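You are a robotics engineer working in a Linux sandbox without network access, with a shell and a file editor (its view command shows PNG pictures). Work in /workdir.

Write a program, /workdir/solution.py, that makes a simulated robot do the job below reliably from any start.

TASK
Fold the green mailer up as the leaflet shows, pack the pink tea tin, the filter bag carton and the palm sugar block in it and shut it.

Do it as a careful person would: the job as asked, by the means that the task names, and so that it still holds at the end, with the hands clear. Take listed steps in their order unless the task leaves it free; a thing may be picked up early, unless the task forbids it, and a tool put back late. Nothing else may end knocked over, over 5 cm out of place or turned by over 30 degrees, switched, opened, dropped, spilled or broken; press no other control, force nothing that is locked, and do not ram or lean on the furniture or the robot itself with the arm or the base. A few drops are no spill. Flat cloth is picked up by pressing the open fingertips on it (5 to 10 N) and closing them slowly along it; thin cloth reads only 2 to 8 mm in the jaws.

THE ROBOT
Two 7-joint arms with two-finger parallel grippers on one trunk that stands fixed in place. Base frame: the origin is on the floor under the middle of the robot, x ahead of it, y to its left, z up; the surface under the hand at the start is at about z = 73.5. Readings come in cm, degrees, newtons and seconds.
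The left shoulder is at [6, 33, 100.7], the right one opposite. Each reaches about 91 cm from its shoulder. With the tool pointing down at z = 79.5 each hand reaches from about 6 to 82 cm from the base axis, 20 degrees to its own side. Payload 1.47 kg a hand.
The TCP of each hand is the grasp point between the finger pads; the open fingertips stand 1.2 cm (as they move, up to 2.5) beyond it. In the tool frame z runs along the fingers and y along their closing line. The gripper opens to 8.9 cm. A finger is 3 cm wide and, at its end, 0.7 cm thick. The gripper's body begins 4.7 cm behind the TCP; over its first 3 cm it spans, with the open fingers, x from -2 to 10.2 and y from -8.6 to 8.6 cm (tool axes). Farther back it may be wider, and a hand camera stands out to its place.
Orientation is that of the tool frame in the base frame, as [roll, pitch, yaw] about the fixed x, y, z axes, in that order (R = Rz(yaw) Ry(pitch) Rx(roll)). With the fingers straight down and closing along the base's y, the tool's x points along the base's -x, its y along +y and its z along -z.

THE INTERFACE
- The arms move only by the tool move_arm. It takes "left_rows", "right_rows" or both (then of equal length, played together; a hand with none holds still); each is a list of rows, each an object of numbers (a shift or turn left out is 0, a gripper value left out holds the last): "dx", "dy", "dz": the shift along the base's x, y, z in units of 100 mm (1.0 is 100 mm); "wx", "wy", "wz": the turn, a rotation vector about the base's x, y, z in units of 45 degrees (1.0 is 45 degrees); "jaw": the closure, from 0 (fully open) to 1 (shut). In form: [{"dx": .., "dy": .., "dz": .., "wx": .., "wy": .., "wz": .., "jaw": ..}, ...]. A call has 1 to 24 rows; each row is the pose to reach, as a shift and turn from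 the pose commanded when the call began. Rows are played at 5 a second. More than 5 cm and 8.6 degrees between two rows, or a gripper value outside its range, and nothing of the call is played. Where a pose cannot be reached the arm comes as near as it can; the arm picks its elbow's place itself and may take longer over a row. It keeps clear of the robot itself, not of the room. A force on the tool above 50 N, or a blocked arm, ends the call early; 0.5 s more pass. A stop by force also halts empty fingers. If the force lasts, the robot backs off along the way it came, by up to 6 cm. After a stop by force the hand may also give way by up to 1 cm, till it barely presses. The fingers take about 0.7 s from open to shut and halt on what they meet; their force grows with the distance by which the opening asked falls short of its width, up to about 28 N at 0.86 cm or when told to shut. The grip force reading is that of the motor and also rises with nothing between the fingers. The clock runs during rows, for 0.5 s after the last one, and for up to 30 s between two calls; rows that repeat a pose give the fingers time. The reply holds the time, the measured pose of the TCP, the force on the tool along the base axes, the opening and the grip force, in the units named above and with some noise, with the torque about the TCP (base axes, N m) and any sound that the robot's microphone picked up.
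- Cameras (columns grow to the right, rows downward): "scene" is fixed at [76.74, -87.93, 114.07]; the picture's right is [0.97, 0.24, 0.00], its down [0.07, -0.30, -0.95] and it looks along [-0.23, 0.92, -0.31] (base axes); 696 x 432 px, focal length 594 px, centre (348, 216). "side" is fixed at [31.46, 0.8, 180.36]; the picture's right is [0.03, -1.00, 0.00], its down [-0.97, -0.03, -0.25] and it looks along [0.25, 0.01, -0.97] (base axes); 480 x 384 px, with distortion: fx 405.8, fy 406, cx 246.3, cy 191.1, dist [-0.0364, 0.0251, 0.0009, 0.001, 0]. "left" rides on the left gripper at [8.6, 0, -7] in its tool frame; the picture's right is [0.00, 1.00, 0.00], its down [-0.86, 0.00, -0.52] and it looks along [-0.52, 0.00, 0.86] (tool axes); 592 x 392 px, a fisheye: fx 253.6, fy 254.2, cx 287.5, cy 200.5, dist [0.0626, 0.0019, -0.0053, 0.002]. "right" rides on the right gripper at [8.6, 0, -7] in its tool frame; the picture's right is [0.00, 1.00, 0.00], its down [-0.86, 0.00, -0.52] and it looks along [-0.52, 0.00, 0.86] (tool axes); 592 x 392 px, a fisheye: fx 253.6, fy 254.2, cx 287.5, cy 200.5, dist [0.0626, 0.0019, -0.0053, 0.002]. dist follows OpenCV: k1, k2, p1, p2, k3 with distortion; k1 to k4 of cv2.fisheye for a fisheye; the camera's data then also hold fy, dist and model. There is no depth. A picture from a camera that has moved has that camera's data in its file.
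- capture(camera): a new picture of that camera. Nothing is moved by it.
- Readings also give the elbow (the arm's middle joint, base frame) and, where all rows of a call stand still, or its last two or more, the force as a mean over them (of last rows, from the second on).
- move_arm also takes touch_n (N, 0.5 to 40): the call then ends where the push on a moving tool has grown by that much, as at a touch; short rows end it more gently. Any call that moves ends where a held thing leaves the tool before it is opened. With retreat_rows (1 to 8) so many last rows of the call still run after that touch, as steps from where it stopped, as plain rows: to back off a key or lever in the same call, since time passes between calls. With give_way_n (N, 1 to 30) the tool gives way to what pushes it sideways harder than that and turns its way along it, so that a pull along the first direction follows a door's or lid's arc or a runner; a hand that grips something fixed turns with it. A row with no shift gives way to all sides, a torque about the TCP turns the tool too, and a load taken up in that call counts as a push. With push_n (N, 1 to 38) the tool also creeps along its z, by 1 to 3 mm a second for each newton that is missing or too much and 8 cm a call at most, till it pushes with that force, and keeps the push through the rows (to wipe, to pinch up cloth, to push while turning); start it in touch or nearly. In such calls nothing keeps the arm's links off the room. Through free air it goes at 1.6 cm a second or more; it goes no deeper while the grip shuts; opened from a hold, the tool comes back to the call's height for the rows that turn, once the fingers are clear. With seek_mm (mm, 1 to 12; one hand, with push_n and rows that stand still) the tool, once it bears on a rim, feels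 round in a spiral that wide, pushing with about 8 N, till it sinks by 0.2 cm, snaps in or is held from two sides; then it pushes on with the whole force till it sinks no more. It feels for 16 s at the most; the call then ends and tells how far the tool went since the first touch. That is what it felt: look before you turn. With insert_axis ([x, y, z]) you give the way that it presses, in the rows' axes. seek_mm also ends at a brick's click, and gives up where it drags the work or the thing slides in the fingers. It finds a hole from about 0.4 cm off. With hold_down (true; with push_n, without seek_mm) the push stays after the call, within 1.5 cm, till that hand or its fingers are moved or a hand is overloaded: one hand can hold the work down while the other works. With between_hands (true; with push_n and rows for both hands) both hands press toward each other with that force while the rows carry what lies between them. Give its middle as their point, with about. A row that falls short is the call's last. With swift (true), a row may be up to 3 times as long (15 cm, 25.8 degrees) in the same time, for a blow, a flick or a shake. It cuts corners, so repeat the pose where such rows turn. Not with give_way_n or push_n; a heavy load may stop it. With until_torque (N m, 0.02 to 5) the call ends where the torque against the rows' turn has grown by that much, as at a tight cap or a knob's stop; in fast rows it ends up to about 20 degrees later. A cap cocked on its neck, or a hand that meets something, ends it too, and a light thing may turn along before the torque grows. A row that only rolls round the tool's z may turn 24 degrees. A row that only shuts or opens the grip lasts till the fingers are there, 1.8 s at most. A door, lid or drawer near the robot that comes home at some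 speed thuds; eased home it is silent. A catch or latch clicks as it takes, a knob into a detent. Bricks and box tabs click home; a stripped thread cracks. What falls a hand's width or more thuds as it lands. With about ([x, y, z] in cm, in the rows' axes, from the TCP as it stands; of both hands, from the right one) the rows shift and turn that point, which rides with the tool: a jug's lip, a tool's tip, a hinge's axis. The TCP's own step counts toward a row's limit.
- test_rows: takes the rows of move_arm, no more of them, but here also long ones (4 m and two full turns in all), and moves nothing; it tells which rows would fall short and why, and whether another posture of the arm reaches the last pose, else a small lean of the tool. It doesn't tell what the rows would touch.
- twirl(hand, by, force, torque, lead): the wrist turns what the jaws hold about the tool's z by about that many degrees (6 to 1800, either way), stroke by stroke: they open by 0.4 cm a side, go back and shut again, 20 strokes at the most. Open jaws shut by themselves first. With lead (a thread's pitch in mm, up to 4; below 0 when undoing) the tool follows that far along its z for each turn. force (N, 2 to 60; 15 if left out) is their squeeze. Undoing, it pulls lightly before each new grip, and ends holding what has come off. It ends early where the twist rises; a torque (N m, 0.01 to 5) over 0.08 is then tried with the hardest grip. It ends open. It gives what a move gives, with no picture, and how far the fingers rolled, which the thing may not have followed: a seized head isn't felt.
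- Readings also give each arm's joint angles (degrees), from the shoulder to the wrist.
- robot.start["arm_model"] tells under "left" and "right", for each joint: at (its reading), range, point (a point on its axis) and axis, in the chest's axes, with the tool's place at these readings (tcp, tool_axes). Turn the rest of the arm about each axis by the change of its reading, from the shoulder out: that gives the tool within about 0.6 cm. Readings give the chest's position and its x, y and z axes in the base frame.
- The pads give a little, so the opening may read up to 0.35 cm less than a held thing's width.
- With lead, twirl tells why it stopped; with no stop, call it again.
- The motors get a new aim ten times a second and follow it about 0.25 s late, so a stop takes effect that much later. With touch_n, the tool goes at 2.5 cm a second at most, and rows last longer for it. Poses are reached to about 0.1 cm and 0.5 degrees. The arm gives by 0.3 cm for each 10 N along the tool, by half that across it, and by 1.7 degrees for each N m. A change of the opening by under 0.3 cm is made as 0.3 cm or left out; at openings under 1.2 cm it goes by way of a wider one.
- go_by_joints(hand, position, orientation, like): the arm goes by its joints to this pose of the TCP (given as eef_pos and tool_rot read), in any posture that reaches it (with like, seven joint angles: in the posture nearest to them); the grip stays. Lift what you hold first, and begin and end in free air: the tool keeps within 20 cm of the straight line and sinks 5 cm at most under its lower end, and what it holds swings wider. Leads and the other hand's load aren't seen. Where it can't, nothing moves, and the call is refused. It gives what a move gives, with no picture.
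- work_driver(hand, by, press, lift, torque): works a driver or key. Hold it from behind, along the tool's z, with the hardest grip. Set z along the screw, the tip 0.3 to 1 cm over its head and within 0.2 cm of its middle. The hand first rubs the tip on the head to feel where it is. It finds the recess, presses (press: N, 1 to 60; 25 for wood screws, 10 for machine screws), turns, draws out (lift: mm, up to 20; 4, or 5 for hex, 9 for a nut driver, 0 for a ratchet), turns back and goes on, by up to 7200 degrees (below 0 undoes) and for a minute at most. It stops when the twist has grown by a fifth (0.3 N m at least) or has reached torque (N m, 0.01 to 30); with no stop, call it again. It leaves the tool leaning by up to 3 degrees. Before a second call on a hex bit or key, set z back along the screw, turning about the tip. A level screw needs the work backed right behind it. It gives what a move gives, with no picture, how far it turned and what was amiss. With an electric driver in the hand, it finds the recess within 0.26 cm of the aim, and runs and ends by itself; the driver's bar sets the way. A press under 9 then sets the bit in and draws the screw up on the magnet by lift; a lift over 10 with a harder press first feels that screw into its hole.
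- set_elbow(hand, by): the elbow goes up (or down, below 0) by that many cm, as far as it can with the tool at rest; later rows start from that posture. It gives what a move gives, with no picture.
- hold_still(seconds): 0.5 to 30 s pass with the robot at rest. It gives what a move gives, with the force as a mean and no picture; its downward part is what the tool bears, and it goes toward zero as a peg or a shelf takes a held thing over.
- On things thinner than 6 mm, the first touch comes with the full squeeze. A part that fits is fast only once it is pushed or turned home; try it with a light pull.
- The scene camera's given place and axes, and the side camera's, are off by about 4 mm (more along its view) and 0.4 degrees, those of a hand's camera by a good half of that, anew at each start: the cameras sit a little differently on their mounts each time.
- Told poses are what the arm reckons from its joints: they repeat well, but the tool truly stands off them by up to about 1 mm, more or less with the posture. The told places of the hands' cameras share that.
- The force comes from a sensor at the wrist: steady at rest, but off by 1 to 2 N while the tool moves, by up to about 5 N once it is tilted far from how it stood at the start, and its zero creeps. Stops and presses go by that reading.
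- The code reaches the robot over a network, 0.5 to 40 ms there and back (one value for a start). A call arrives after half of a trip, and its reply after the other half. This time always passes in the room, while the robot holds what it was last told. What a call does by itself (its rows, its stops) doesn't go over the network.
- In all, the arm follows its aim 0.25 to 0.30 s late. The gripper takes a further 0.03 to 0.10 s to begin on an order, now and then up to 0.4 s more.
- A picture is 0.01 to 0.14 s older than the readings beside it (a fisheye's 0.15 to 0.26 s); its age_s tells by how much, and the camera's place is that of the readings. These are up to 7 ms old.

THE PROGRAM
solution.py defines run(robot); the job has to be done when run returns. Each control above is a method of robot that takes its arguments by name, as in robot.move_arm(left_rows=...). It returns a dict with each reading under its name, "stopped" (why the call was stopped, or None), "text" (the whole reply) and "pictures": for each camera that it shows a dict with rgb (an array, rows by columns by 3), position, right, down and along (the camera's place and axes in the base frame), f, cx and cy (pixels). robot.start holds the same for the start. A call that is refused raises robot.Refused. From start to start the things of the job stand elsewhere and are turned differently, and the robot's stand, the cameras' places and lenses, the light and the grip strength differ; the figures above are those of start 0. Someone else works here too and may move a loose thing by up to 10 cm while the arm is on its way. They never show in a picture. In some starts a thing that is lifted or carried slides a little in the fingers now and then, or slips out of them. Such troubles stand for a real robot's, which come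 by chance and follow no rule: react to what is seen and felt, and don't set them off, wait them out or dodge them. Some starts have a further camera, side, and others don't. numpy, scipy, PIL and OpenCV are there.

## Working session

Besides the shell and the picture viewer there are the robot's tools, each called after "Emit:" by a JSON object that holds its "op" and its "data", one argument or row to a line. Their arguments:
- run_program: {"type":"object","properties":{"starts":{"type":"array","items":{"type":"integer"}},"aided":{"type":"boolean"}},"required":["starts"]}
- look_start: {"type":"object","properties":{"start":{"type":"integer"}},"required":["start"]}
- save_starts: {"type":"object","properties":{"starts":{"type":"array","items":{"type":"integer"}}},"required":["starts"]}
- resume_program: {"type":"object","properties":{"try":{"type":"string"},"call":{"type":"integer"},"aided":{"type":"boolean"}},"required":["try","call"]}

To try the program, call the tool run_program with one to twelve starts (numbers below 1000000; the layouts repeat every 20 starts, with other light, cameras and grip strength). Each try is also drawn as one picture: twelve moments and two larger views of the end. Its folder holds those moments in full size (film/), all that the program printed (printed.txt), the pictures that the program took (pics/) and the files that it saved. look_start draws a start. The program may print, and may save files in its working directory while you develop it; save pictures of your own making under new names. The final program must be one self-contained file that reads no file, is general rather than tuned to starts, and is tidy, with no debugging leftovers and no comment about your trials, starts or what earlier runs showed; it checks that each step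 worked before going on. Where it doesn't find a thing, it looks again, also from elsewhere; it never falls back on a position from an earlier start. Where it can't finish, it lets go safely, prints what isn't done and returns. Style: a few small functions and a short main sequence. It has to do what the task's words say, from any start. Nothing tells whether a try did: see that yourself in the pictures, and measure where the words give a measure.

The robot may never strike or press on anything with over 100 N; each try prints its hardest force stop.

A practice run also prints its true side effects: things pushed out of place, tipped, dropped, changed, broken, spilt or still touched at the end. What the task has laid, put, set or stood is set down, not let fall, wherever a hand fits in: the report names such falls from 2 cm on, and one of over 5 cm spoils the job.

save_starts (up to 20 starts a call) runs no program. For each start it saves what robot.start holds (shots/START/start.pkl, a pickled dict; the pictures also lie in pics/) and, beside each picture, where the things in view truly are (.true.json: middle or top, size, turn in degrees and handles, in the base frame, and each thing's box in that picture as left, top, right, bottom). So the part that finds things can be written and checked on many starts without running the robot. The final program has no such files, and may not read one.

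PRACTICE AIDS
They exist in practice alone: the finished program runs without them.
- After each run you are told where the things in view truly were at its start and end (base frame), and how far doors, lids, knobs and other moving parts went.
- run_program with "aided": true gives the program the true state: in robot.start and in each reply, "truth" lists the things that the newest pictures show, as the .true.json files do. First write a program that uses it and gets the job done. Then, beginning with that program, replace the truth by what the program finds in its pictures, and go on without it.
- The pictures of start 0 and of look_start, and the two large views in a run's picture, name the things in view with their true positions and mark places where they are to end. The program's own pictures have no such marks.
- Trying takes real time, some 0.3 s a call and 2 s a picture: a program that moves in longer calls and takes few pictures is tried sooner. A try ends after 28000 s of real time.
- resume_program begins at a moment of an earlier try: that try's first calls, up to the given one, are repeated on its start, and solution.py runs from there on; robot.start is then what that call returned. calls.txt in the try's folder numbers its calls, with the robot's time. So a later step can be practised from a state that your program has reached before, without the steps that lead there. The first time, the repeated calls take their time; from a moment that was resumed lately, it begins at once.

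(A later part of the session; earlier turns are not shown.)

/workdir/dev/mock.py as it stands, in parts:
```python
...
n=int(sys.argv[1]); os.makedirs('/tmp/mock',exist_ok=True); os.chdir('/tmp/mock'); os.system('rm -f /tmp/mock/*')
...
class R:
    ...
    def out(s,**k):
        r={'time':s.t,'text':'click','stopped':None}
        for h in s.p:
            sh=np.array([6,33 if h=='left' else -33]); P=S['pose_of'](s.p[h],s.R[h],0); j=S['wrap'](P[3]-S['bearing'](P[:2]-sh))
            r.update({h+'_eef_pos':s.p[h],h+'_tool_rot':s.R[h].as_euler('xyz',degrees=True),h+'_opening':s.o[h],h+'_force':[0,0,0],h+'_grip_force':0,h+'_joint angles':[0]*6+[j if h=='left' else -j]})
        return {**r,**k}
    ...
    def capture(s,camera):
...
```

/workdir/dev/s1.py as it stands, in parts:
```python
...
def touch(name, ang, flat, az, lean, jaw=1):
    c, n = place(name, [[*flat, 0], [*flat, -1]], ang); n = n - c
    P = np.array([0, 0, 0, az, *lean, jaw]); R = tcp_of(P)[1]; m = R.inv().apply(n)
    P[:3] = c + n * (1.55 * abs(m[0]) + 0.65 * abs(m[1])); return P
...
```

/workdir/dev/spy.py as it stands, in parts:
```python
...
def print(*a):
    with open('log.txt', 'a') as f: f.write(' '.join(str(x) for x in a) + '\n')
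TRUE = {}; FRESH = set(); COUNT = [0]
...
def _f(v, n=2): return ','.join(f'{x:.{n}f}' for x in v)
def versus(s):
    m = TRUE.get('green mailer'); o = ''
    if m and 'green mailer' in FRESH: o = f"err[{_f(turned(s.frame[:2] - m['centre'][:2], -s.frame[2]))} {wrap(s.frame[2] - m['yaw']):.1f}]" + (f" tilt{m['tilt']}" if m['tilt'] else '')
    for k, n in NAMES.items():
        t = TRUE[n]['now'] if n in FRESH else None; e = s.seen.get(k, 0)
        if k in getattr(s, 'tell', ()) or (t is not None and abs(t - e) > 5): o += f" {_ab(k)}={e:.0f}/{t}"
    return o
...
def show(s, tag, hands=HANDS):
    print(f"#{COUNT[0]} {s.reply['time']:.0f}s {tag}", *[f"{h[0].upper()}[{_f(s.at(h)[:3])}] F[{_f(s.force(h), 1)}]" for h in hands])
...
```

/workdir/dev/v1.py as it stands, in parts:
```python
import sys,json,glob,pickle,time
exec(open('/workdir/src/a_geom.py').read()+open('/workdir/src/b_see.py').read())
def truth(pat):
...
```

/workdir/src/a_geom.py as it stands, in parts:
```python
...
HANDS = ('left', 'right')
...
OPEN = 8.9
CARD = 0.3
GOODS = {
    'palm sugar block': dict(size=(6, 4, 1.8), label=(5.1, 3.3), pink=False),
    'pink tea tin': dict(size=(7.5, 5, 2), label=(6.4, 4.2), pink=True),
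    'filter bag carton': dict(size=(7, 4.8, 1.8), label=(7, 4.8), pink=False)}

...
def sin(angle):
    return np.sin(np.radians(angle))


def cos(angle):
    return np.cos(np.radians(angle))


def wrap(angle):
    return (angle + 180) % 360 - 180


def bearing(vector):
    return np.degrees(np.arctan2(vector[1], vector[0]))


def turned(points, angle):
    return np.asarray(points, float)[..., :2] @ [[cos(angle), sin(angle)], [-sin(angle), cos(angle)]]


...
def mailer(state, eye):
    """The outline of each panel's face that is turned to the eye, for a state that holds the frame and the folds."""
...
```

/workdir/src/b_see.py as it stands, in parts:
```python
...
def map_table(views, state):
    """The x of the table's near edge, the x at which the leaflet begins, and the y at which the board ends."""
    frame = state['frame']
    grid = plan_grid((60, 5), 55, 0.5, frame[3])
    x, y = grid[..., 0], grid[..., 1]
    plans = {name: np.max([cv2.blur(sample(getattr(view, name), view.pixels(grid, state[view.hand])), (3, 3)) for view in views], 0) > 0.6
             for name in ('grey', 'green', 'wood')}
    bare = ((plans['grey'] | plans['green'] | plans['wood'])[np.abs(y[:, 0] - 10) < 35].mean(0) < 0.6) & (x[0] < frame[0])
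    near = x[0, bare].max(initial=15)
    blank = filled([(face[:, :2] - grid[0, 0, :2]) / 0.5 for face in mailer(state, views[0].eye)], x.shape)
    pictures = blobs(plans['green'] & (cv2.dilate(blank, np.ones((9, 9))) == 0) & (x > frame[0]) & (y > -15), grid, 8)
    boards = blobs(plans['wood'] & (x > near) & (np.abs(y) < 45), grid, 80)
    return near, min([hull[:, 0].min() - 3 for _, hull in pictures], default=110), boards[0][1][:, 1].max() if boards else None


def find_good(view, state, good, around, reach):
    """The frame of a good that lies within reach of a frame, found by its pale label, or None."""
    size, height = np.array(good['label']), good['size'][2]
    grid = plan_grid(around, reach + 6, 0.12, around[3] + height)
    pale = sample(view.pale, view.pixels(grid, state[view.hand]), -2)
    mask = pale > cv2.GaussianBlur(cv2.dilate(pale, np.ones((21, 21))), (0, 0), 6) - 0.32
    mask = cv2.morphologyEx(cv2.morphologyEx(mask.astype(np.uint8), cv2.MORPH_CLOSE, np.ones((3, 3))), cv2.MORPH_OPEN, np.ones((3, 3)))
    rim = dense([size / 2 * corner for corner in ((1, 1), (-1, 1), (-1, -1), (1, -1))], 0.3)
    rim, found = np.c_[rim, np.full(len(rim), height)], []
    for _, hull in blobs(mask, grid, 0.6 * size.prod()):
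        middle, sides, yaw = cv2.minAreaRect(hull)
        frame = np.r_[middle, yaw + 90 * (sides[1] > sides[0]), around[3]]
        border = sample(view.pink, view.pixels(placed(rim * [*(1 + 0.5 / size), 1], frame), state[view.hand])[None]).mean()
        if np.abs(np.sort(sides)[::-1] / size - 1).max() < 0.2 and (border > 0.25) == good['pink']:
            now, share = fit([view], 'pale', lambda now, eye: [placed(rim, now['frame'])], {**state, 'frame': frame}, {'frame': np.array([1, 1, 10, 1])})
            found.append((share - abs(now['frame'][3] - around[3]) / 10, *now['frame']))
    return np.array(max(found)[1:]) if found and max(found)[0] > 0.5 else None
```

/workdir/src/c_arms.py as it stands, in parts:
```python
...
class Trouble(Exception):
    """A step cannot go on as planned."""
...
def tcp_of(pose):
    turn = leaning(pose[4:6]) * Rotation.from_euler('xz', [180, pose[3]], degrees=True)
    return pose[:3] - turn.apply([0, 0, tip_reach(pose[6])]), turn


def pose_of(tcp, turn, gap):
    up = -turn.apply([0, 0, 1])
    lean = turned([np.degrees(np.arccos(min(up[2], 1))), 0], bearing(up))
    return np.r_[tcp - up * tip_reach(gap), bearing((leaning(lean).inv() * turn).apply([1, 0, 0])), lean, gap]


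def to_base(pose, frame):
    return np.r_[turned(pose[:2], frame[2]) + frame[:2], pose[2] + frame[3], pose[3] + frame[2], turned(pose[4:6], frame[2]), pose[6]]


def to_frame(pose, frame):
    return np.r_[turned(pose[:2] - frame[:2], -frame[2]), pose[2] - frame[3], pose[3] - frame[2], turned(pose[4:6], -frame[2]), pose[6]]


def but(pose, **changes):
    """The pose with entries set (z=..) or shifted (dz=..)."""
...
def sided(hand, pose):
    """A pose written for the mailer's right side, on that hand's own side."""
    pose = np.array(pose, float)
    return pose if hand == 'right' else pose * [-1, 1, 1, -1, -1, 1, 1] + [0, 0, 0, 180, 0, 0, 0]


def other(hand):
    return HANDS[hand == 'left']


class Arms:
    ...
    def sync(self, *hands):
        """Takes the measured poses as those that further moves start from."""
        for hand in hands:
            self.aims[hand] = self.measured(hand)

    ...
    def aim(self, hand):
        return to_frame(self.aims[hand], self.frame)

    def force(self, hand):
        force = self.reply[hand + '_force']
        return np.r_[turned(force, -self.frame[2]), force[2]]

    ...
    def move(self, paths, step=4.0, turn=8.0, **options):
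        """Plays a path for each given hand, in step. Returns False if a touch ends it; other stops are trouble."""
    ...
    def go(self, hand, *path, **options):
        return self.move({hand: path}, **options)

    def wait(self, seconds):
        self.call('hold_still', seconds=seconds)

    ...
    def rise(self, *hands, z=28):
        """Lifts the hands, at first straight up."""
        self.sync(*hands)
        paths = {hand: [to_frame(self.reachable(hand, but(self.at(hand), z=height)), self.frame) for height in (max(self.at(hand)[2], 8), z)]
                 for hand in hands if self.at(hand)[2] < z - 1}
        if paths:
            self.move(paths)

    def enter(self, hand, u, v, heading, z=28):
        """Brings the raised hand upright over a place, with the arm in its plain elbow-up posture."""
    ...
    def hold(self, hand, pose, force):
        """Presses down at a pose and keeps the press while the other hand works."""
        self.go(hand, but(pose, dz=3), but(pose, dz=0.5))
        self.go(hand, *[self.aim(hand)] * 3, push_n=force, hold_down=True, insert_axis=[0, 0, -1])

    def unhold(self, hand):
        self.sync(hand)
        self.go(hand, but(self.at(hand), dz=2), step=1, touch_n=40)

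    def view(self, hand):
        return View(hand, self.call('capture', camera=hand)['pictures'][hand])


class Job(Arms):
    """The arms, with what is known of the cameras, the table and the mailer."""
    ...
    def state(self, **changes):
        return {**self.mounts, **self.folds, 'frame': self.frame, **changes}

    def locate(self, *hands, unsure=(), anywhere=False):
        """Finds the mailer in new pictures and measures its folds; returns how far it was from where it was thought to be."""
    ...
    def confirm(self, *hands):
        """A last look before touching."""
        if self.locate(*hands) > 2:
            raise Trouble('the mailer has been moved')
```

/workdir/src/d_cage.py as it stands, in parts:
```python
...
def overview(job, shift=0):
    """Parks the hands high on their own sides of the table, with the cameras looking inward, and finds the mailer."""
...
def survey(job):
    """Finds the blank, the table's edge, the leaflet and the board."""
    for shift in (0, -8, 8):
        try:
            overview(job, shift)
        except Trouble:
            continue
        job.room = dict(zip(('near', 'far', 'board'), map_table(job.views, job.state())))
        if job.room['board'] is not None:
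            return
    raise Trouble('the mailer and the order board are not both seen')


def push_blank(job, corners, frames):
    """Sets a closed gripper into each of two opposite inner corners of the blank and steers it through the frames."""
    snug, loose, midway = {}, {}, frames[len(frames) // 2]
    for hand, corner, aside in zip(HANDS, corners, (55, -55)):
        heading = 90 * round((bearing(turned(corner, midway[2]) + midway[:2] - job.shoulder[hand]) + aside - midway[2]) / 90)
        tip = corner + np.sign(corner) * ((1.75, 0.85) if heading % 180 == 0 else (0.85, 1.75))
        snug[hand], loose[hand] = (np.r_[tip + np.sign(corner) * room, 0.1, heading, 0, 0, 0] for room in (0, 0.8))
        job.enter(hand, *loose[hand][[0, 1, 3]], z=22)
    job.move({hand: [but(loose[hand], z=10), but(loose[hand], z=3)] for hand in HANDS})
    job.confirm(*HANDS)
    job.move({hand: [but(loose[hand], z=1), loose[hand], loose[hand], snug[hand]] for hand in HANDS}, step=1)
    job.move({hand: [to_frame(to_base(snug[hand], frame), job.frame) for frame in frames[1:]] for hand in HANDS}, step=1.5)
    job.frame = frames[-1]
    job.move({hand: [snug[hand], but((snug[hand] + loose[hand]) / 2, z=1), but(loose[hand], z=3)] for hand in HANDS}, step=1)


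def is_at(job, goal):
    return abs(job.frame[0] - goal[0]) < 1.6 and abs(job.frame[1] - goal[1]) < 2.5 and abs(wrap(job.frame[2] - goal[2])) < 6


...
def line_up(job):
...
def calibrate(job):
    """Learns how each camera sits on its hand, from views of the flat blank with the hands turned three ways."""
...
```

```bash
cd /workdir && cat > src/e_walls.py <<'E'
# ---------------------------------------------------------------- front and back wall

def stand_by(job, left, right, unsure=()):
    """Raises both hands, brings them over the given places (u, v, heading) and looks at the mailer."""
    job.rise(*HANDS)
    for hand, place in zip(HANDS, (left, right)):
        job.enter(hand, *place)
    job.locate(*HANDS, unsure=unsure)


def presser(u, v, heading):
    """Open fingers on flat card, leaning away so that the other hand has room."""
    return np.r_[u, v, CARD + 1.55 * sin(25), heading, turned([25, 0], heading), OPEN]


def under(crease, heading, angle, radius, lean):
    """The closed fingers bearing from outside on a wall that stands at an angle."""
    out = turned([1, 0], heading)
    return np.r_[crease + out * (radius * cos(angle) + 0.15 * sin(angle) + 1.55 * cos(lean)),
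                 0.15 + radius * sin(angle) - 0.15 * cos(angle) - 1.55 * sin(lean), heading, out * lean, 0]


def lean_on_edge(job, hand, point, heading, force):
    """Feels the table beside an edge of the flat card, then presses the fingers' side against the edge."""
    out = turned([1, 0], heading)
    pose = np.r_[point + out * 2.5, 4, heading, 0, 0, 0]
    job.go(hand, pose, but(pose, z=0.6))
    job.go(hand, but(pose, z=-0.6), step=0.2, touch_n=2)
    pose = but(pose, z=job.at(hand)[2] + 0.1)
    job.go(hand, pose, pose)
    if job.go(hand, np.r_[point + out * 0.5, pose[2:]], step=0.15, touch_n=2):
        raise Trouble('the edge of the card is not felt')
    pose = np.r_[job.at(hand)[:2], pose[2] + 0.05, pose[3:]]
    missing = force
    for _ in range(5):
        pose[:2] -= out * missing / 13
        job.go(hand, pose, step=0.4)
        missing = force - job.force(hand)[:2] @ out
        if missing < 0.07 * force:
            break
    return pose


def check_fold(job, name, least, *hands):
    job.locate(*hands, unsure=[name])
    if job.seen[name] < least:
        raise Trouble(f'the {name} panel does not stay up')


def raise_front(job):
    """Lifts the front wall's edge by friction, gets under it and bends it well past upright, as it springs back."""
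    stand_by(job, (-2.5, 14, 90), (-2.5, -16, -90), unsure=['front'])
    job.move({'left': [[-2.5, 6, 12, 90, 0, 25, OPEN]], 'right': [[-2.5, -17, 14, -90, 0, 0, 0]]})
    job.hold('left', presser(-2.5, 2.7, 90), 28)
    job.confirm('right')
    if job.seen['front'] < 20:
        pose, angles = lean_on_edge(job, 'right', np.array([-2.5, -12.2]), -90, 15.5), np.arange(4, 69, 4)
        ease = np.interp(angles, [20, 45, 70], [0, 0.2, 0.5])
        job.go('right', *[but(pose, dv=6.3 * (1 - cos(a)) - e, dz=6.3 * sin(a) + 0.05 - 0.7 * e) for a, e in zip(angles, ease)])
        job.go('right', but(job.aim('right'), dv=-1.2, dz=0.7), but(job.aim('right'), dv=-6), step=1)
        job.folds['front'] = 33
        check_fold(job, 'front', 18, *HANDS)
    arc = [under(np.array([-2.5, -5.9]), -90, a, np.interp(a, [90, 130], [4.3, 5.2]), 25)
           for a in (*np.linspace(25, 140, 11), 146, 152, 157, 135, 120, 105, 97, 90, 83, 70)]
    job.go('right', but(arc[0], dv=-3.5), *arc[:14])
    job.wait(6)
    job.go('right', *arc[14:], but(arc[-1], dv=-3, dz=6))
    job.unhold('left')
    job.folds.update({'front': 90, 'left front ear': -15, 'right front ear': -15})
    job.rise(*HANDS)
    check_fold(job, 'front', 80, *HANDS)


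def raise_back(job):
    """Does the same with the back wall, which is lifted by the wing of the lid."""
    stand_by(job, (-11, 25, 109), (-18, -2, 180), unsure=['back'])
    job.move({'left': [[-11, 26, 14, 109, 0, 0, 0]], 'right': [but(presser(-17.5, 0, 180), dz=12)]})
    job.hold('right', presser(-17.5, 0, 180), 22)
    job.confirm('left')
    job.folds.setdefault('lid', 0)
    if job.seen['back'] < 9:
        pose = lean_on_edge(job, 'left', np.array([-10.5, 22.05]), 109, 5.5)
        job.go('left', *[but(pose, dv=-16.2 * (1 - cos(a)), dz=16.2 * sin(a) + 0.1) for a in (2, 4, 6, 9, 12, 15, 19, 23, 27, 32, 37, 42, 47, 52)])
        job.wait(1.5)
        job.go('left', but(job.aim('left'), du=-1.5, dv=1), but(job.aim('left'), du=-8, dv=6))
        job.folds['back'] = 16
        check_fold(job, 'back', 9, *HANDS)
    crease = np.array([-3, 5.9])
    arc = [under(crease, 90, a, np.interp(a, [90, 105, 118, 130], [21, 15, 9, 5.2]), np.interp(a, [60, 100], [35, 25]))
           for a in (*range(10, 91, 10), 97, 105, 112, 118, 124, 130, 138, 144, 150, 155, 160)]
    job.go('left', but(arc[0], du=-12, dv=4, dz=8), but(arc[0], dv=5), *arc)
    job.wait(6)
    arc = [under(crease, 90, a, 5.2, 30) for a in (140, 128, 116, 108, 101, 95, 90, 85, 80)]
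    job.go('left', *arc, but(arc[-1], dv=6, dz=6))
    job.unhold('right')
    job.folds.update({'back': 89, 'left back ear': -15, 'right back ear': -15})
    job.rise(*HANDS)
    check_fold(job, 'back', 80, *HANDS)


# ---------------------------------------------------------------- side walls

BACK_EAR = [(19, 2, 10, 40, 0), (18, 11, 5, 40, 7), (13.6, 11, 1.7, 40, 7), (13.6, 6.9, 1.7, 40, 7), (13.5, 5, 1.7, 39, 0),
            (12.9, 3.4, 1.8, 37, -8), (10.8, 2.3, 2.3, 36, -17), (8, 2.8, 2.8, 26, -18), (6.4, 3.8, 3, 20, -20), (6.1, 4.3, 3, 18, -22)]
BACK_EAR_OUT = [(6.6, 3.5, 3, 20, -20), (8, 2.6, 3, 22, -18), (9.8, 2.2, 3, 22, -18), (11.5, 2, 3, 22, -16), (12.5, 0, 8, 20, -8)]
FRONT_EAR = [(13.6, -10.8, 8, 8, 0)] + [(u, v, 2.3, 8, 0) for u, v in (
    (13.6, -10.8), (14, -6.5), (13.6, -4), (12.2, -2.4), (9.6, -1.9), (7.8, -2.2), (6.8, -2.9))]
FRONT_EAR_OUT = [(7.8, -2.2, 2.3, 8, 0), (9.6, -1.9, 2.3, 8, 0), (11.5, -1.9, 2.3, 8, 0), (13, -2, 8, 8, 0)]
ROLL = [(19.9, 4.8, 25, -15, 0), (18.2, 7, 20, -20, 0), (15.8, 9, 12, -25, 1.5), (13.5, 10, 5, -28, 3.5), (12, 9.8, 3, -28, 4.5),
        (10.2, 9.5, 0, -28, 5), (8.5, 8.3, 0, -28, 5), (8, 7, 0, -28, 5), (7.8, 6, 0, -28, 5), (7.5, 4.8, 0, -28, 4.8), (7.5, 3.2, 0, -28, 4.4)]


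def grip_front(job, hand, pose):
    """Takes the upright front wall between the jaws."""
    pose = but(pose, gap=4)
    job.go(hand, but(pose, z=12, dv=-1), but(pose, z=9, dv=-1))
    job.confirm(*HANDS)
    job.go(hand, but(pose, z=7.5, dv=-1), but(pose, dv=-0.6), but(pose, gap=0), but(pose, gap=0))
    job.sync(hand)


def let_go(job, hand):
    job.sync(hand)
    pose = but(job.at(hand), gap=3.5)
    job.go(hand, pose, pose, but(pose, z=10))


def steady(job, hand):
    """Holds the mailer by its front wall, leaning out of the other hand's way."""
    grip_front(job, hand, sided(hand, [4, -6, 3.2, 0, 25, 0, 0]))
    job.locate(*HANDS)


def slide(job, goal):
    """Slides the mailer by its front wall: away from the board first, then round, then home."""
    if is_at(job, goal):
        return
    overview(job)
    job.enter('left', -3, -8, 0)
    grip_front(job, 'left', [-3, -6, 3.2, 0, 0, 0, 0])
    held, start = but(job.at('left'), dz=0.1), job.frame
    aside = np.r_[start[0], max(start[1], goal[1]), goal[2] + wrap(start[2] - goal[2]), start[3]]
    frames = [*np.linspace(aside, np.r_[min(start[0], goal[0]), aside[1], goal[2:]], 12), goal]
    job.go('left', *[to_frame(to_base(held, frame), start) for frame in frames], step=2.5)
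    job.frame = goal
    let_go(job, 'left')


def side_place(job):
    """Where the sides are rolled: lid away from the robot, the right flap clear of the board."""
    room = job.room
    return np.array([max(min(48, room['far'] - 18), room['near'] + 8), max(room['board'] + 28, 15), -90, job.frame[3]])


def fold_ear(job, hand, way_in, way_out):
    """Sweeps an ear round, well past square, with the closed fingers low, where the wall behind it does not give."""
    way_in, way_out = ([sided(hand, [u, v, z, 0, *lean, 0]) for u, v, z, *lean in way] for way in (way_in, way_out))
    job.go(hand, *way_in[:3])
    job.go(hand, *way_in[3:], step=2.5)
    job.wait(4)
    job.go(hand, *way_out, step=2)


def right_back_wall(job, hand):
    """Pushes the back wall upright again, from behind the wing, so that its ear lies low enough for the roll."""
    arc = [[12, 5.9 + 14 * cos(a) + 1.7 / sin(a), 14 * sin(a), 90, 45, 0, 0] for a in (62, 70, 78, 84, 89, 93, 93, 91, 88, 85, 81, 77)]
    path = [[19, 0, 12, 90, 45, 0, 0], but(arc[0], du=7), *arc, but(arc[-1], du=7), [21, 0, 12, 45, 30, 0, 0]]
    job.go(hand, *[sided(hand, pose) for pose in path])


def roll_side(job, hand):
    """Gets under the side flap while the other hand tips the box, and rolls it over the ears."""
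    def at(u, z, lean_u=0, lean_v=-28, gap=0):
        return sided(hand, [u, 0, z, 90, lean_u, lean_v, gap])
    side, held = 1 if hand == 'right' else -1, job.aim(other(hand))
    u, z = turned([held[0] + 9.3 * side, held[2]], 7.5 * side)
    job.move({hand: [at(25.5, 7, 30, -10), at(25, 1.3, 30, -10)], other(hand): [held, but(held, u=u - 9.3 * side, z=z, dlean_u=-7.5 * side)]})
    job.go(hand, at(21.7, 1.4, 30, -10), step=1.5)
    job.move({hand: [at(21.1, 2.6, 30, -10)], other(hand): [held]}, turn=3)
    job.go(hand, *[at(*point) for point in ROLL[:7]], step=1.5)
    if not job.go(hand, *[at(*point) for point in ROLL[7:]], step=1.5, touch_n=25):
        raise Trouble('the inner wall does not go down')
    job.heard = ''
    job.go(hand, at(7.5, 1.8, gap=4.4), *[at(min(9.575 - gap / 2, 9), 1.8, gap=gap) for gap in (3.5, 3, 2.6, 2.2, 1.9, 1.6, 1.3, 1.1, 0, 0)], step=1)
    job.go(hand, at(8.97, 1.8, gap=3), at(8.97, 1.8, gap=3), but(at(8.97, 9.5, gap=3), v=-1), at(8.7, 9), at(8.7, 7.9))
    job.go(hand, at(8.7, 6.9), step=0.2)
    job.go(hand, but(at(9, 10), v=-3))
    job.folds.update({f'{hand} outer': 90, f'{hand} top': 81, f'{hand} inner': 99})
    if 'click' not in job.heard:
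        raise Trouble(f'the tabs of the {hand} wall did not click home')


def take_sides(job, hand, place):
    """Brings the working hand over a place on its own side, and has the other one hold the front wall."""
    places = {hand: place, other(hand): (8, -7, 0)}
    stand_by(job, *[sided(h, [*places[h][:2], 0, places[h][2], 0, 0, 0])[[0, 1, 3]] for h in HANDS])
    steady(job, other(hand))


def close_side(job, hand):
    slide(job, side_place(job))
    take_sides(job, hand, (18, -4, 0))
    fold_ear(job, hand, BACK_EAR, BACK_EAR_OUT)
    fold_ear(job, hand, FRONT_EAR, FRONT_EAR_OUT)
    job.folds.update({f'{hand} front ear': 90, f'{hand} back ear': 90})
    if f'{other(hand)} outer' not in job.folds:
        right_back_wall(job, hand)
    job.locate(*HANDS)
    roll_side(job, hand)
    let_go(job, other(hand))


E
cat > src/f_pack.py <<'E'
# ---------------------------------------------------------------- packing

def seek(job, name):
    """Looks for a good from over the board, then from over the rest of the table, and at last from right above it."""
    good, home = GOODS[name], np.r_[job.room['middle'], 0, job.frame[3] + 0.9]
    for spot in (home, (home + job.frame) / 2, home + [-14, -8, 0, 0], home + [12, -8, 0, 0], job.frame):
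        job.rise('right')
        job.enter('right', *to_frame(np.r_[spot[0], spot[1] + 3, 0, -90, 0, 0, 0], job.frame)[[0, 1, 3]])
        found = find_good(job.view('right'), job.mounts, good, np.r_[spot[:2], home[2:]], 24)
        if found is not None:
            return found
    raise Trouble(f'the {name} is not found')


def grasp_frame(job, good, found):
    """The good's frame with u along the jaws, the way round that suits the wrist and keeps the camera off the lid."""
    def cost(frame):
        camera = to_frame(to_base(np.array([0, -10, 0, 0, 0, 0, 0]), frame), job.frame)
        roll = wrap(frame[2] - 90 - bearing(frame[:2] - job.shoulder['right']))
        return 500 * (abs(roll) > 150) + 300 * (np.linalg.norm(camera[:2] - [12, 6]) < 9) - roll
    return min((np.r_[found[:2], found[2] + 90 * good['across'] + turn, found[3]] for turn in (0, 180)), key=cost)


def pick(job, name):
    """Grips a good from above and lifts it a little; returns the grip as a pose in the good's frame."""
    good = GOODS[name]
    width = good['size'][good['across']]
    grip = np.array([0, -good['off'], 0.7, -90, 0, -good['lean'], min(width + 2.6, OPEN)])
    found = seek(job, name)
    frame = grasp_frame(job, good, found)
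    job.enter('right', *job.within(frame, but(grip, v=6))[[0, 1, 3]], z=22)
    for pose in (but(grip, v=6, z=14, lean_v=0), but(grip, z=5)):
        job.go('right', *[job.within(frame, pose)] * 2)
        found = find_good(job.view('right'), job.mounts, good, frame, 4)
        if found is None:
            raise Trouble(f'the {name} has been moved')
        frame = np.r_[found[:2], frame[2] + wrap(2 * (found[2] + 90 * good['across'] - frame[2])) / 2, found[3]]
    job.go('right', job.within(frame, but(grip, z=3)))
    if not job.go('right', job.within(frame, grip), step=1, touch_n=6) or abs(job.grip('right') - width) > 0.5:
        raise Trouble(f'the {name} is not gripped well')
    grip = to_frame(job.aims['right'], frame)
    job.go('right', but(job.aim('right'), dz=1), but(job.aim('right'), z=5), step=2)
    return grip


def put(job, name, grip):
    """Carries the good over the side wall and sets it down in its place by touch."""
    good = GOODS[name]
    down = but(grip, du=good['slot'][0], dv=good['slot'][1], dz=CARD)
    job.go('right', but(job.aim('right'), u=28, v=-3), but(down, u=28, v=-3, z=5), but(down, u=20, v=-3, z=9.5), step=3)
    job.locate('left')
    job.go('right', but(down, v=-1, z=9.5), but(down, v=min(down[1], 0.3), z=8), step=3)
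    job.locate(*HANDS)
    job.go('right', but(down, z=6), but(down, dz=2), step=2)
    job.go('right', but(down, dz=-0.7), step=0.3, touch_n=3)
    free = but(job.at('right'), dz=0.1, dgap=0.8)
    job.go('right', free, free, but(free, z=6), but(free, z=10, v=min(free[1], 0)))


def nudge(job, good):
    """Pushes a good on toward the left wall, where the open jaws could not have set it."""
    start = np.array([good['slot'][0] + good['size'][1] / 2 + 1.4, good['slot'][1], 1.2, -90, 0, 0, 0])
    job.go('right', but(start, z=9), start, step=3)
    job.go('right', but(start, u=good['home'][0] + good['size'][1] / 2 + 0.65), step=0.5)
    job.go('right', start, but(start, z=10))


def pack(job, name):
    good, place = GOODS[name], side_place(job)
    slide(job, np.r_[place[0], min(place[1], 67 - place[0]), place[2:]])
    stand_by(job, (-20, -8, 180), (26, -4, 0))
    put(job, name, pick(job, name))
    if good['home'] != good['slot']:
        nudge(job, good)
    job.go('right', *[[good['home'][0] + 2, 0, 22, -90, 0, -10, OPEN]] * 2)
    job.locate(*HANDS)
    found = find_good(job.views[1], job.mounts, good, job.frame + [0, 0, 0, CARD], 8)
    if found is None or np.abs(turned(found[:2] - job.frame[:2], -job.frame[2]) - good['home']).max() > 1:
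        raise Trouble(f'the {name} is not in its place')


E
cat > src/g_lid.py <<'E'
# ---------------------------------------------------------------- shutting

LID_CREASE, TUCK_CREASE, LID_LENGTH = np.array([6.0, 6.45]), np.array([6.0, 17.92]), 11.47


def swung(pose, angle, about):
    """The pose swung forward about the line along u through the point (v, z)."""
    tcp, turn = tcp_of(np.array(pose, float))
    swing, centre = Rotation.from_euler('x', angle, degrees=True), np.r_[0, about]
    return pose_of(swing.apply(tcp - centre) + centre, swing * turn, pose[6])


def crease_tuck(job):
    """Grips the tuck flap and bends it forward, while the lid leans back to keep the hand upright."""
    take_sides(job, 'right', (14, 3, 0))
    shut_jaws, open_jaws = (np.array([3, 6.15, 20.1, 0, 35, 0, gap]) for gap in (0, 5))

    def bent(pose, lid, tuck):
        return swung(swung(pose, tuck, TUCK_CREASE), lid, LID_CREASE)
    job.go('right', but(open_jaws, du=8 * sin(35), dz=8 * cos(35)), open_jaws, shut_jaws, shut_jaws)
    job.go('right', *[bent(shut_jaws, *angles) for angles in np.linspace((0, 0), (-35, 110), 21)[1:]])
    job.wait(4)
    job.go('right', *[bent(shut_jaws, *angles) for angles in np.linspace((-35, 110), (-8, 66), 7)])
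    job.go('right', *[bent(pose, -8, 66) for pose in (open_jaws, open_jaws, but(open_jaws, du=9, dz=3))], [20, 3, 24, 10, 30, -10, 0])
    job.folds.update(tuck=61, lid=-7)
    let_go(job, 'left')


def fold_wing(job, hand):
    """Sweeps a wing of the lid round, well past square."""
    take_sides(job, hand, (22, 8, 20))

    def at(angle, back=0):
        heading = np.interp(angle, [0, 70, 155], [25, -20, -62])
        pose = [*([8.2, 6] + turned([4, 0.95 + back], -angle)), 12.3, heading, *turned([55, 0], heading), 0]
        return swung(pose, job.folds['lid'], LID_CREASE)
    job.go(hand, *[sided(hand, pose) for pose in (but(at(0, 2.5), du=6, dz=3), at(0, 2.5), *map(at, range(0, 151, 10)), at(156), at(161))])
    job.wait(5)
    job.go(hand, *[sided(hand, pose) for pose in (*map(at, (140, 125, 110, 95, 80)), but(at(80), du=5, dz=2))])
    job.folds[f'{hand} wing'] = 88
    let_go(job, other(hand))


def over_corner(lid, gap=8.8, lean=0, tuck=None):
    """Open jaws astride the corner of lid and tuck: one finger behind the lid, the other on the tuck if its angle is given."""
    rear = LID_CREASE + turned([0.15, LID_LENGTH - 3], lid)
    if tuck:
        chord = rear - LID_CREASE - turned([0, LID_LENGTH], lid) - turned([0.15, 3], lid + tuck)
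        gap, lean = np.linalg.norm(chord), bearing(chord)
    tip = rear - turned([gap / 2, 0], lean)
    return swung([4.5, tip[0], tip[1] + 1.55 * sin(15), 180, -15, 0, gap], lean, tip)


def shut(job):
    """Lowers the lid, curls the tuck in behind the front wall and presses the lid home."""
    stand_by(job, (-12, 2, 180), (16, -3, 0))
    job.go('right', [13, -1, 13, 0, 25, 0, OPEN])
    job.hold('right', [10.35, 0, 6.2, 0, 25, 0, OPEN], 26)
    job.confirm('left')
    job.go('left', but(over_corner(-14, lean=-10), dz=9), over_corner(-14, lean=-10))
    job.go('left', *[over_corner(lid, lean=np.interp(lid, [0, 45], [-10, 0])) for lid in range(-5, 56, 5)])
    job.go('left', *[over_corner(55, tuck=tuck) for tuck in (65, 75, 85, 95, 104, 112)])
    job.go('left', *[over_corner(lid, tuck=112) for lid in (58, 61, 64, 68)], over_corner(68, 6, 15), over_corner(72, 7))
    job.go('left', *[over_corner(lid, 7) for lid in (75, 78, 81, 84, 86, 88, 90, 91, 92)])
    job.wait(5)
    job.go('left', but(job.aim('left'), dz=1), but(job.aim('left'), dz=8), step=1)
    job.unhold('right')
    job.folds.update(lid=91, tuck=88)
    stand_by(job, (-14, -3, 180), (14, -3, 0), unsure=['lid'])
    if job.seen['lid'] < 85:
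        raise Trouble('the lid is not shut')


E
python3 - <<'E'
p='/workdir/src/a_geom.py'; s=open(p).read()
i=s.index('GOODS = {'); j=s.index('\n\n\n',i)
s=s[:i]+'''GOODS = {
    'palm sugar block': dict(size=(6, 4, 1.8), label=(5.1, 3.3), pink=False, across=1, off=0, lean=0, slot=(-3.0, 0.3), home=(-5.6, 0.3)),
    'pink tea tin': dict(size=(7.5, 5, 2), label=(6.4, 4.2), pink=True, across=0, off=1.5, lean=12, slot=(1.3, 3.0), home=(1.3, 3.0)),
    'filter bag carton': dict(size=(7, 4.8, 1.8), label=(7, 4.8), pink=False, across=0, off=0, lean=0, slot=(1.3, -2.3), home=(1.3, -2.3))}'''+s[j:]
open(p,'w').write(s)
p='/workdir/src/c_arms.py'; s=open(p).read()
s=s.replace('''    def force(self, hand):''','''    def within(self, frame, pose):
        """A pose of another frame, in the current one."""
        return to_frame(to_base(pose, frame), self.frame)

    def force(self, hand):''')
open(p,'w').write(s)
p='/workdir/src/b_see.py'; s=open(p).read()
s=s.replace('''    return near, min([hull[:, 0].min() - 3 for _, hull in pictures], default=110), boards[0][1][:, 1].max() if boards else None''','''    if boards:
        return dict(near=near, far=min([hull[:, 0].min() - 3 for _, hull in pictures], default=110),
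                    board=boards[0][1][:, 1].max(), middle=cv2.minAreaRect(boards[0][1])[0])''').replace("and the y at which the board ends.","the y at which the board ends and the board's middle.")
s=s.replace("found.append((share - abs(now['frame'][3] - around[3]) / 10, *now['frame']))","found.append((share - abs(now['frame'][3] - around[3]) / 10, *now['frame']))").replace("{'frame': np.array([1, 1, 10, 1])}","{'frame': np.array([1, 1, 10, 0])}")
open(p,'w').write(s)
p='/workdir/src/d_cage.py'; s=open(p).read()
s=s.replace("job.room = dict(zip(('near', 'far', 'board'), map_table(job.views, job.state())))\n        if job.room['board'] is not None:","job.room = map_table(job.views, job.state())\n        if job.room:")
s=s.replace("to_frame(to_base(snug[hand], frame), job.frame)","job.within(frame, snug[hand])")
open(p,'w').write(s)
p='/workdir/src/e_walls.py'; s=open(p).read()
s=s.replace("to_frame(to_base(held, frame), start)","job.within(frame, held)")
open(p,'w').write(s)
p='/workdir/dev/mock.py'; s=open(p).read()
s=s.replace("'text':'click'","'text':'left_ click'")
open(p,'w').write(s)
E
cat >> dev/spy.py <<'E'
_find_good = find_good
def find_good(view, state, good, around, reach):
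    f = _find_good(view, state, good, around, reach); n = [k for k in GOODS if GOODS[k] is good][0]; t = TRUE.get(n)
    print(f'#{COUNT[0]} good', n[:6], 'none' if f is None else _f(np.r_[f[:2] - t['centre'][:2], wrap(2 * (f[2] - t['yaw'])) / 2, f[3] - t['foot_top_z'][0]], 1) if t else 'seen', t and (t['centre'], t['tilt']))
    return f
E
cat > dev/f2.py <<'E'
def run(robot):
    job = Job(robot); job.share = 0
    try:
        survey(job); print({k: np.round(v, 1).tolist() for k, v in job.room.items()}); line_up(job); FRESH.clear(); calibrate(job); print('cal', round(job.share, 2), versus(job), {h: job.mounts[h].round(2).tolist() for h in HANDS})
        raise_front(job); raise_back(job); close_side(job, 'left'); close_side(job, 'right')
        for name in GOODS: pack(job, name)
        crease_tuck(job); fold_wing(job, 'right'); fold_wing(job, 'left'); shut(job)
    except Trouble:
        for c in ('scene', 'left', 'right'): robot.capture(camera=c)
        show(job, 'stop')
    except Exception: print(traceback.format_exc()[-600:])
E
dev/mk2.sh dev/spy.py dev/f2.py; python3 dev/mock.py 9 | cut -c1-200
```

```text
17:01:55
#4 8s overview [58.9,20.8,298.0] q0.99 
{'near': 42.0, 'far': 94.0, 'board': -6.0, 'middle': [66.1, -21.2]}
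#9 18s confirm [58.9,20.8,298.0] q0.98 
#17 36s overview [54.7,15.4,330.7] q0.99 
#22 45s confirm [54.7,15.3,330.8] q0.98 
#30 61s overview [52.3,13.9,341.5] q1.00 
#35 71s confirm [52.3,13.9,341.6] q1.00 
#43 87s overview [63.0,12.0,360.1] q0.99 
cal 1.0  {'left': [0.06, 0.05, 0.15, -0.1, 0.06, 0.01], 'right': [-0.1, 0.12, 0.14, -0.18, -0.11, -0.03]}
#62 114s stand_by [63.1,12.0,360.1] q1.00  front=0/None
#66 117s confirm [63.1,11.9,360.1] q0.99 
#79 136s check_fold [63.1,11.9,360.1] q0.96  front=33/None
#86 151s check_fold [63.2,11.9,360.1] q1.00  front=89/None
#90 159s stand_by [63.2,11.9,360.3] q0.99  back=0/None
#94 163s confirm [63.2,12.0,360.3] q0.99 
#108 181s check_fold [63.3,12.0,360.6] q0.98  back=16/None
#116 199s check_fold [63.3,12.0,360.5] q0.96  back=90/None
#120 207s overview [63.3,12.1,360.6] q0.91 
#124 213s confirm [63.3,11.9,360.5] q0.98 
#133 233s stand_by [49.9,22.0,-90.0] q0.98 
#136 234s confirm [49.9,22.1,-90.0] q0.93 
#139 236s steady [49.9,22.3,-90.0] q0.91 
#151 265s close_side [50.0,22.3,-89.8] q0.98 
   TROUBLE 156 the inner wall does not go down ['<module>', 'run', 'close_side', 'roll_side']
Traceback (most recent call last):
  File "solution.py", line 1015, in run
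    raise_front(job); raise_back(job); close_side(job, 'left'); close_side(job, 'right')
                                       ~~~~~~~~~~^^^^^^^^^^^^^
  File "solution.py", line 805, in close_side
    roll_side(job, hand)
    ~~~~~~~~~^^^^^^^^^^^
  File "solution.py", line 778, in roll_side
    raise Trouble('the inner wall does not go down')
Trouble: the inner wall does not go down

During handling of the above exception, another exception occurred:

Traceback (most recent call last):
  File "/workdir/dev/mock.py", line 64, in <module>
    try: S['run'](R())
         ~~~~~~~~^^^^^
  File "solution.py", line 1019, in run
    for c in ('scene', 'left', 'right'): robot.capture(camera=c)
                                         ~~~~~~~~~~~~~^^^^^^^^^^
  File "/workdir/dev/mock.py", line 52, in capture
    c=dict(st['pictures'][camera]); Q=s.R[camera]; j=JOB[0]
                                      ~~~^^^^^^^^
KeyError: 'scene'
```

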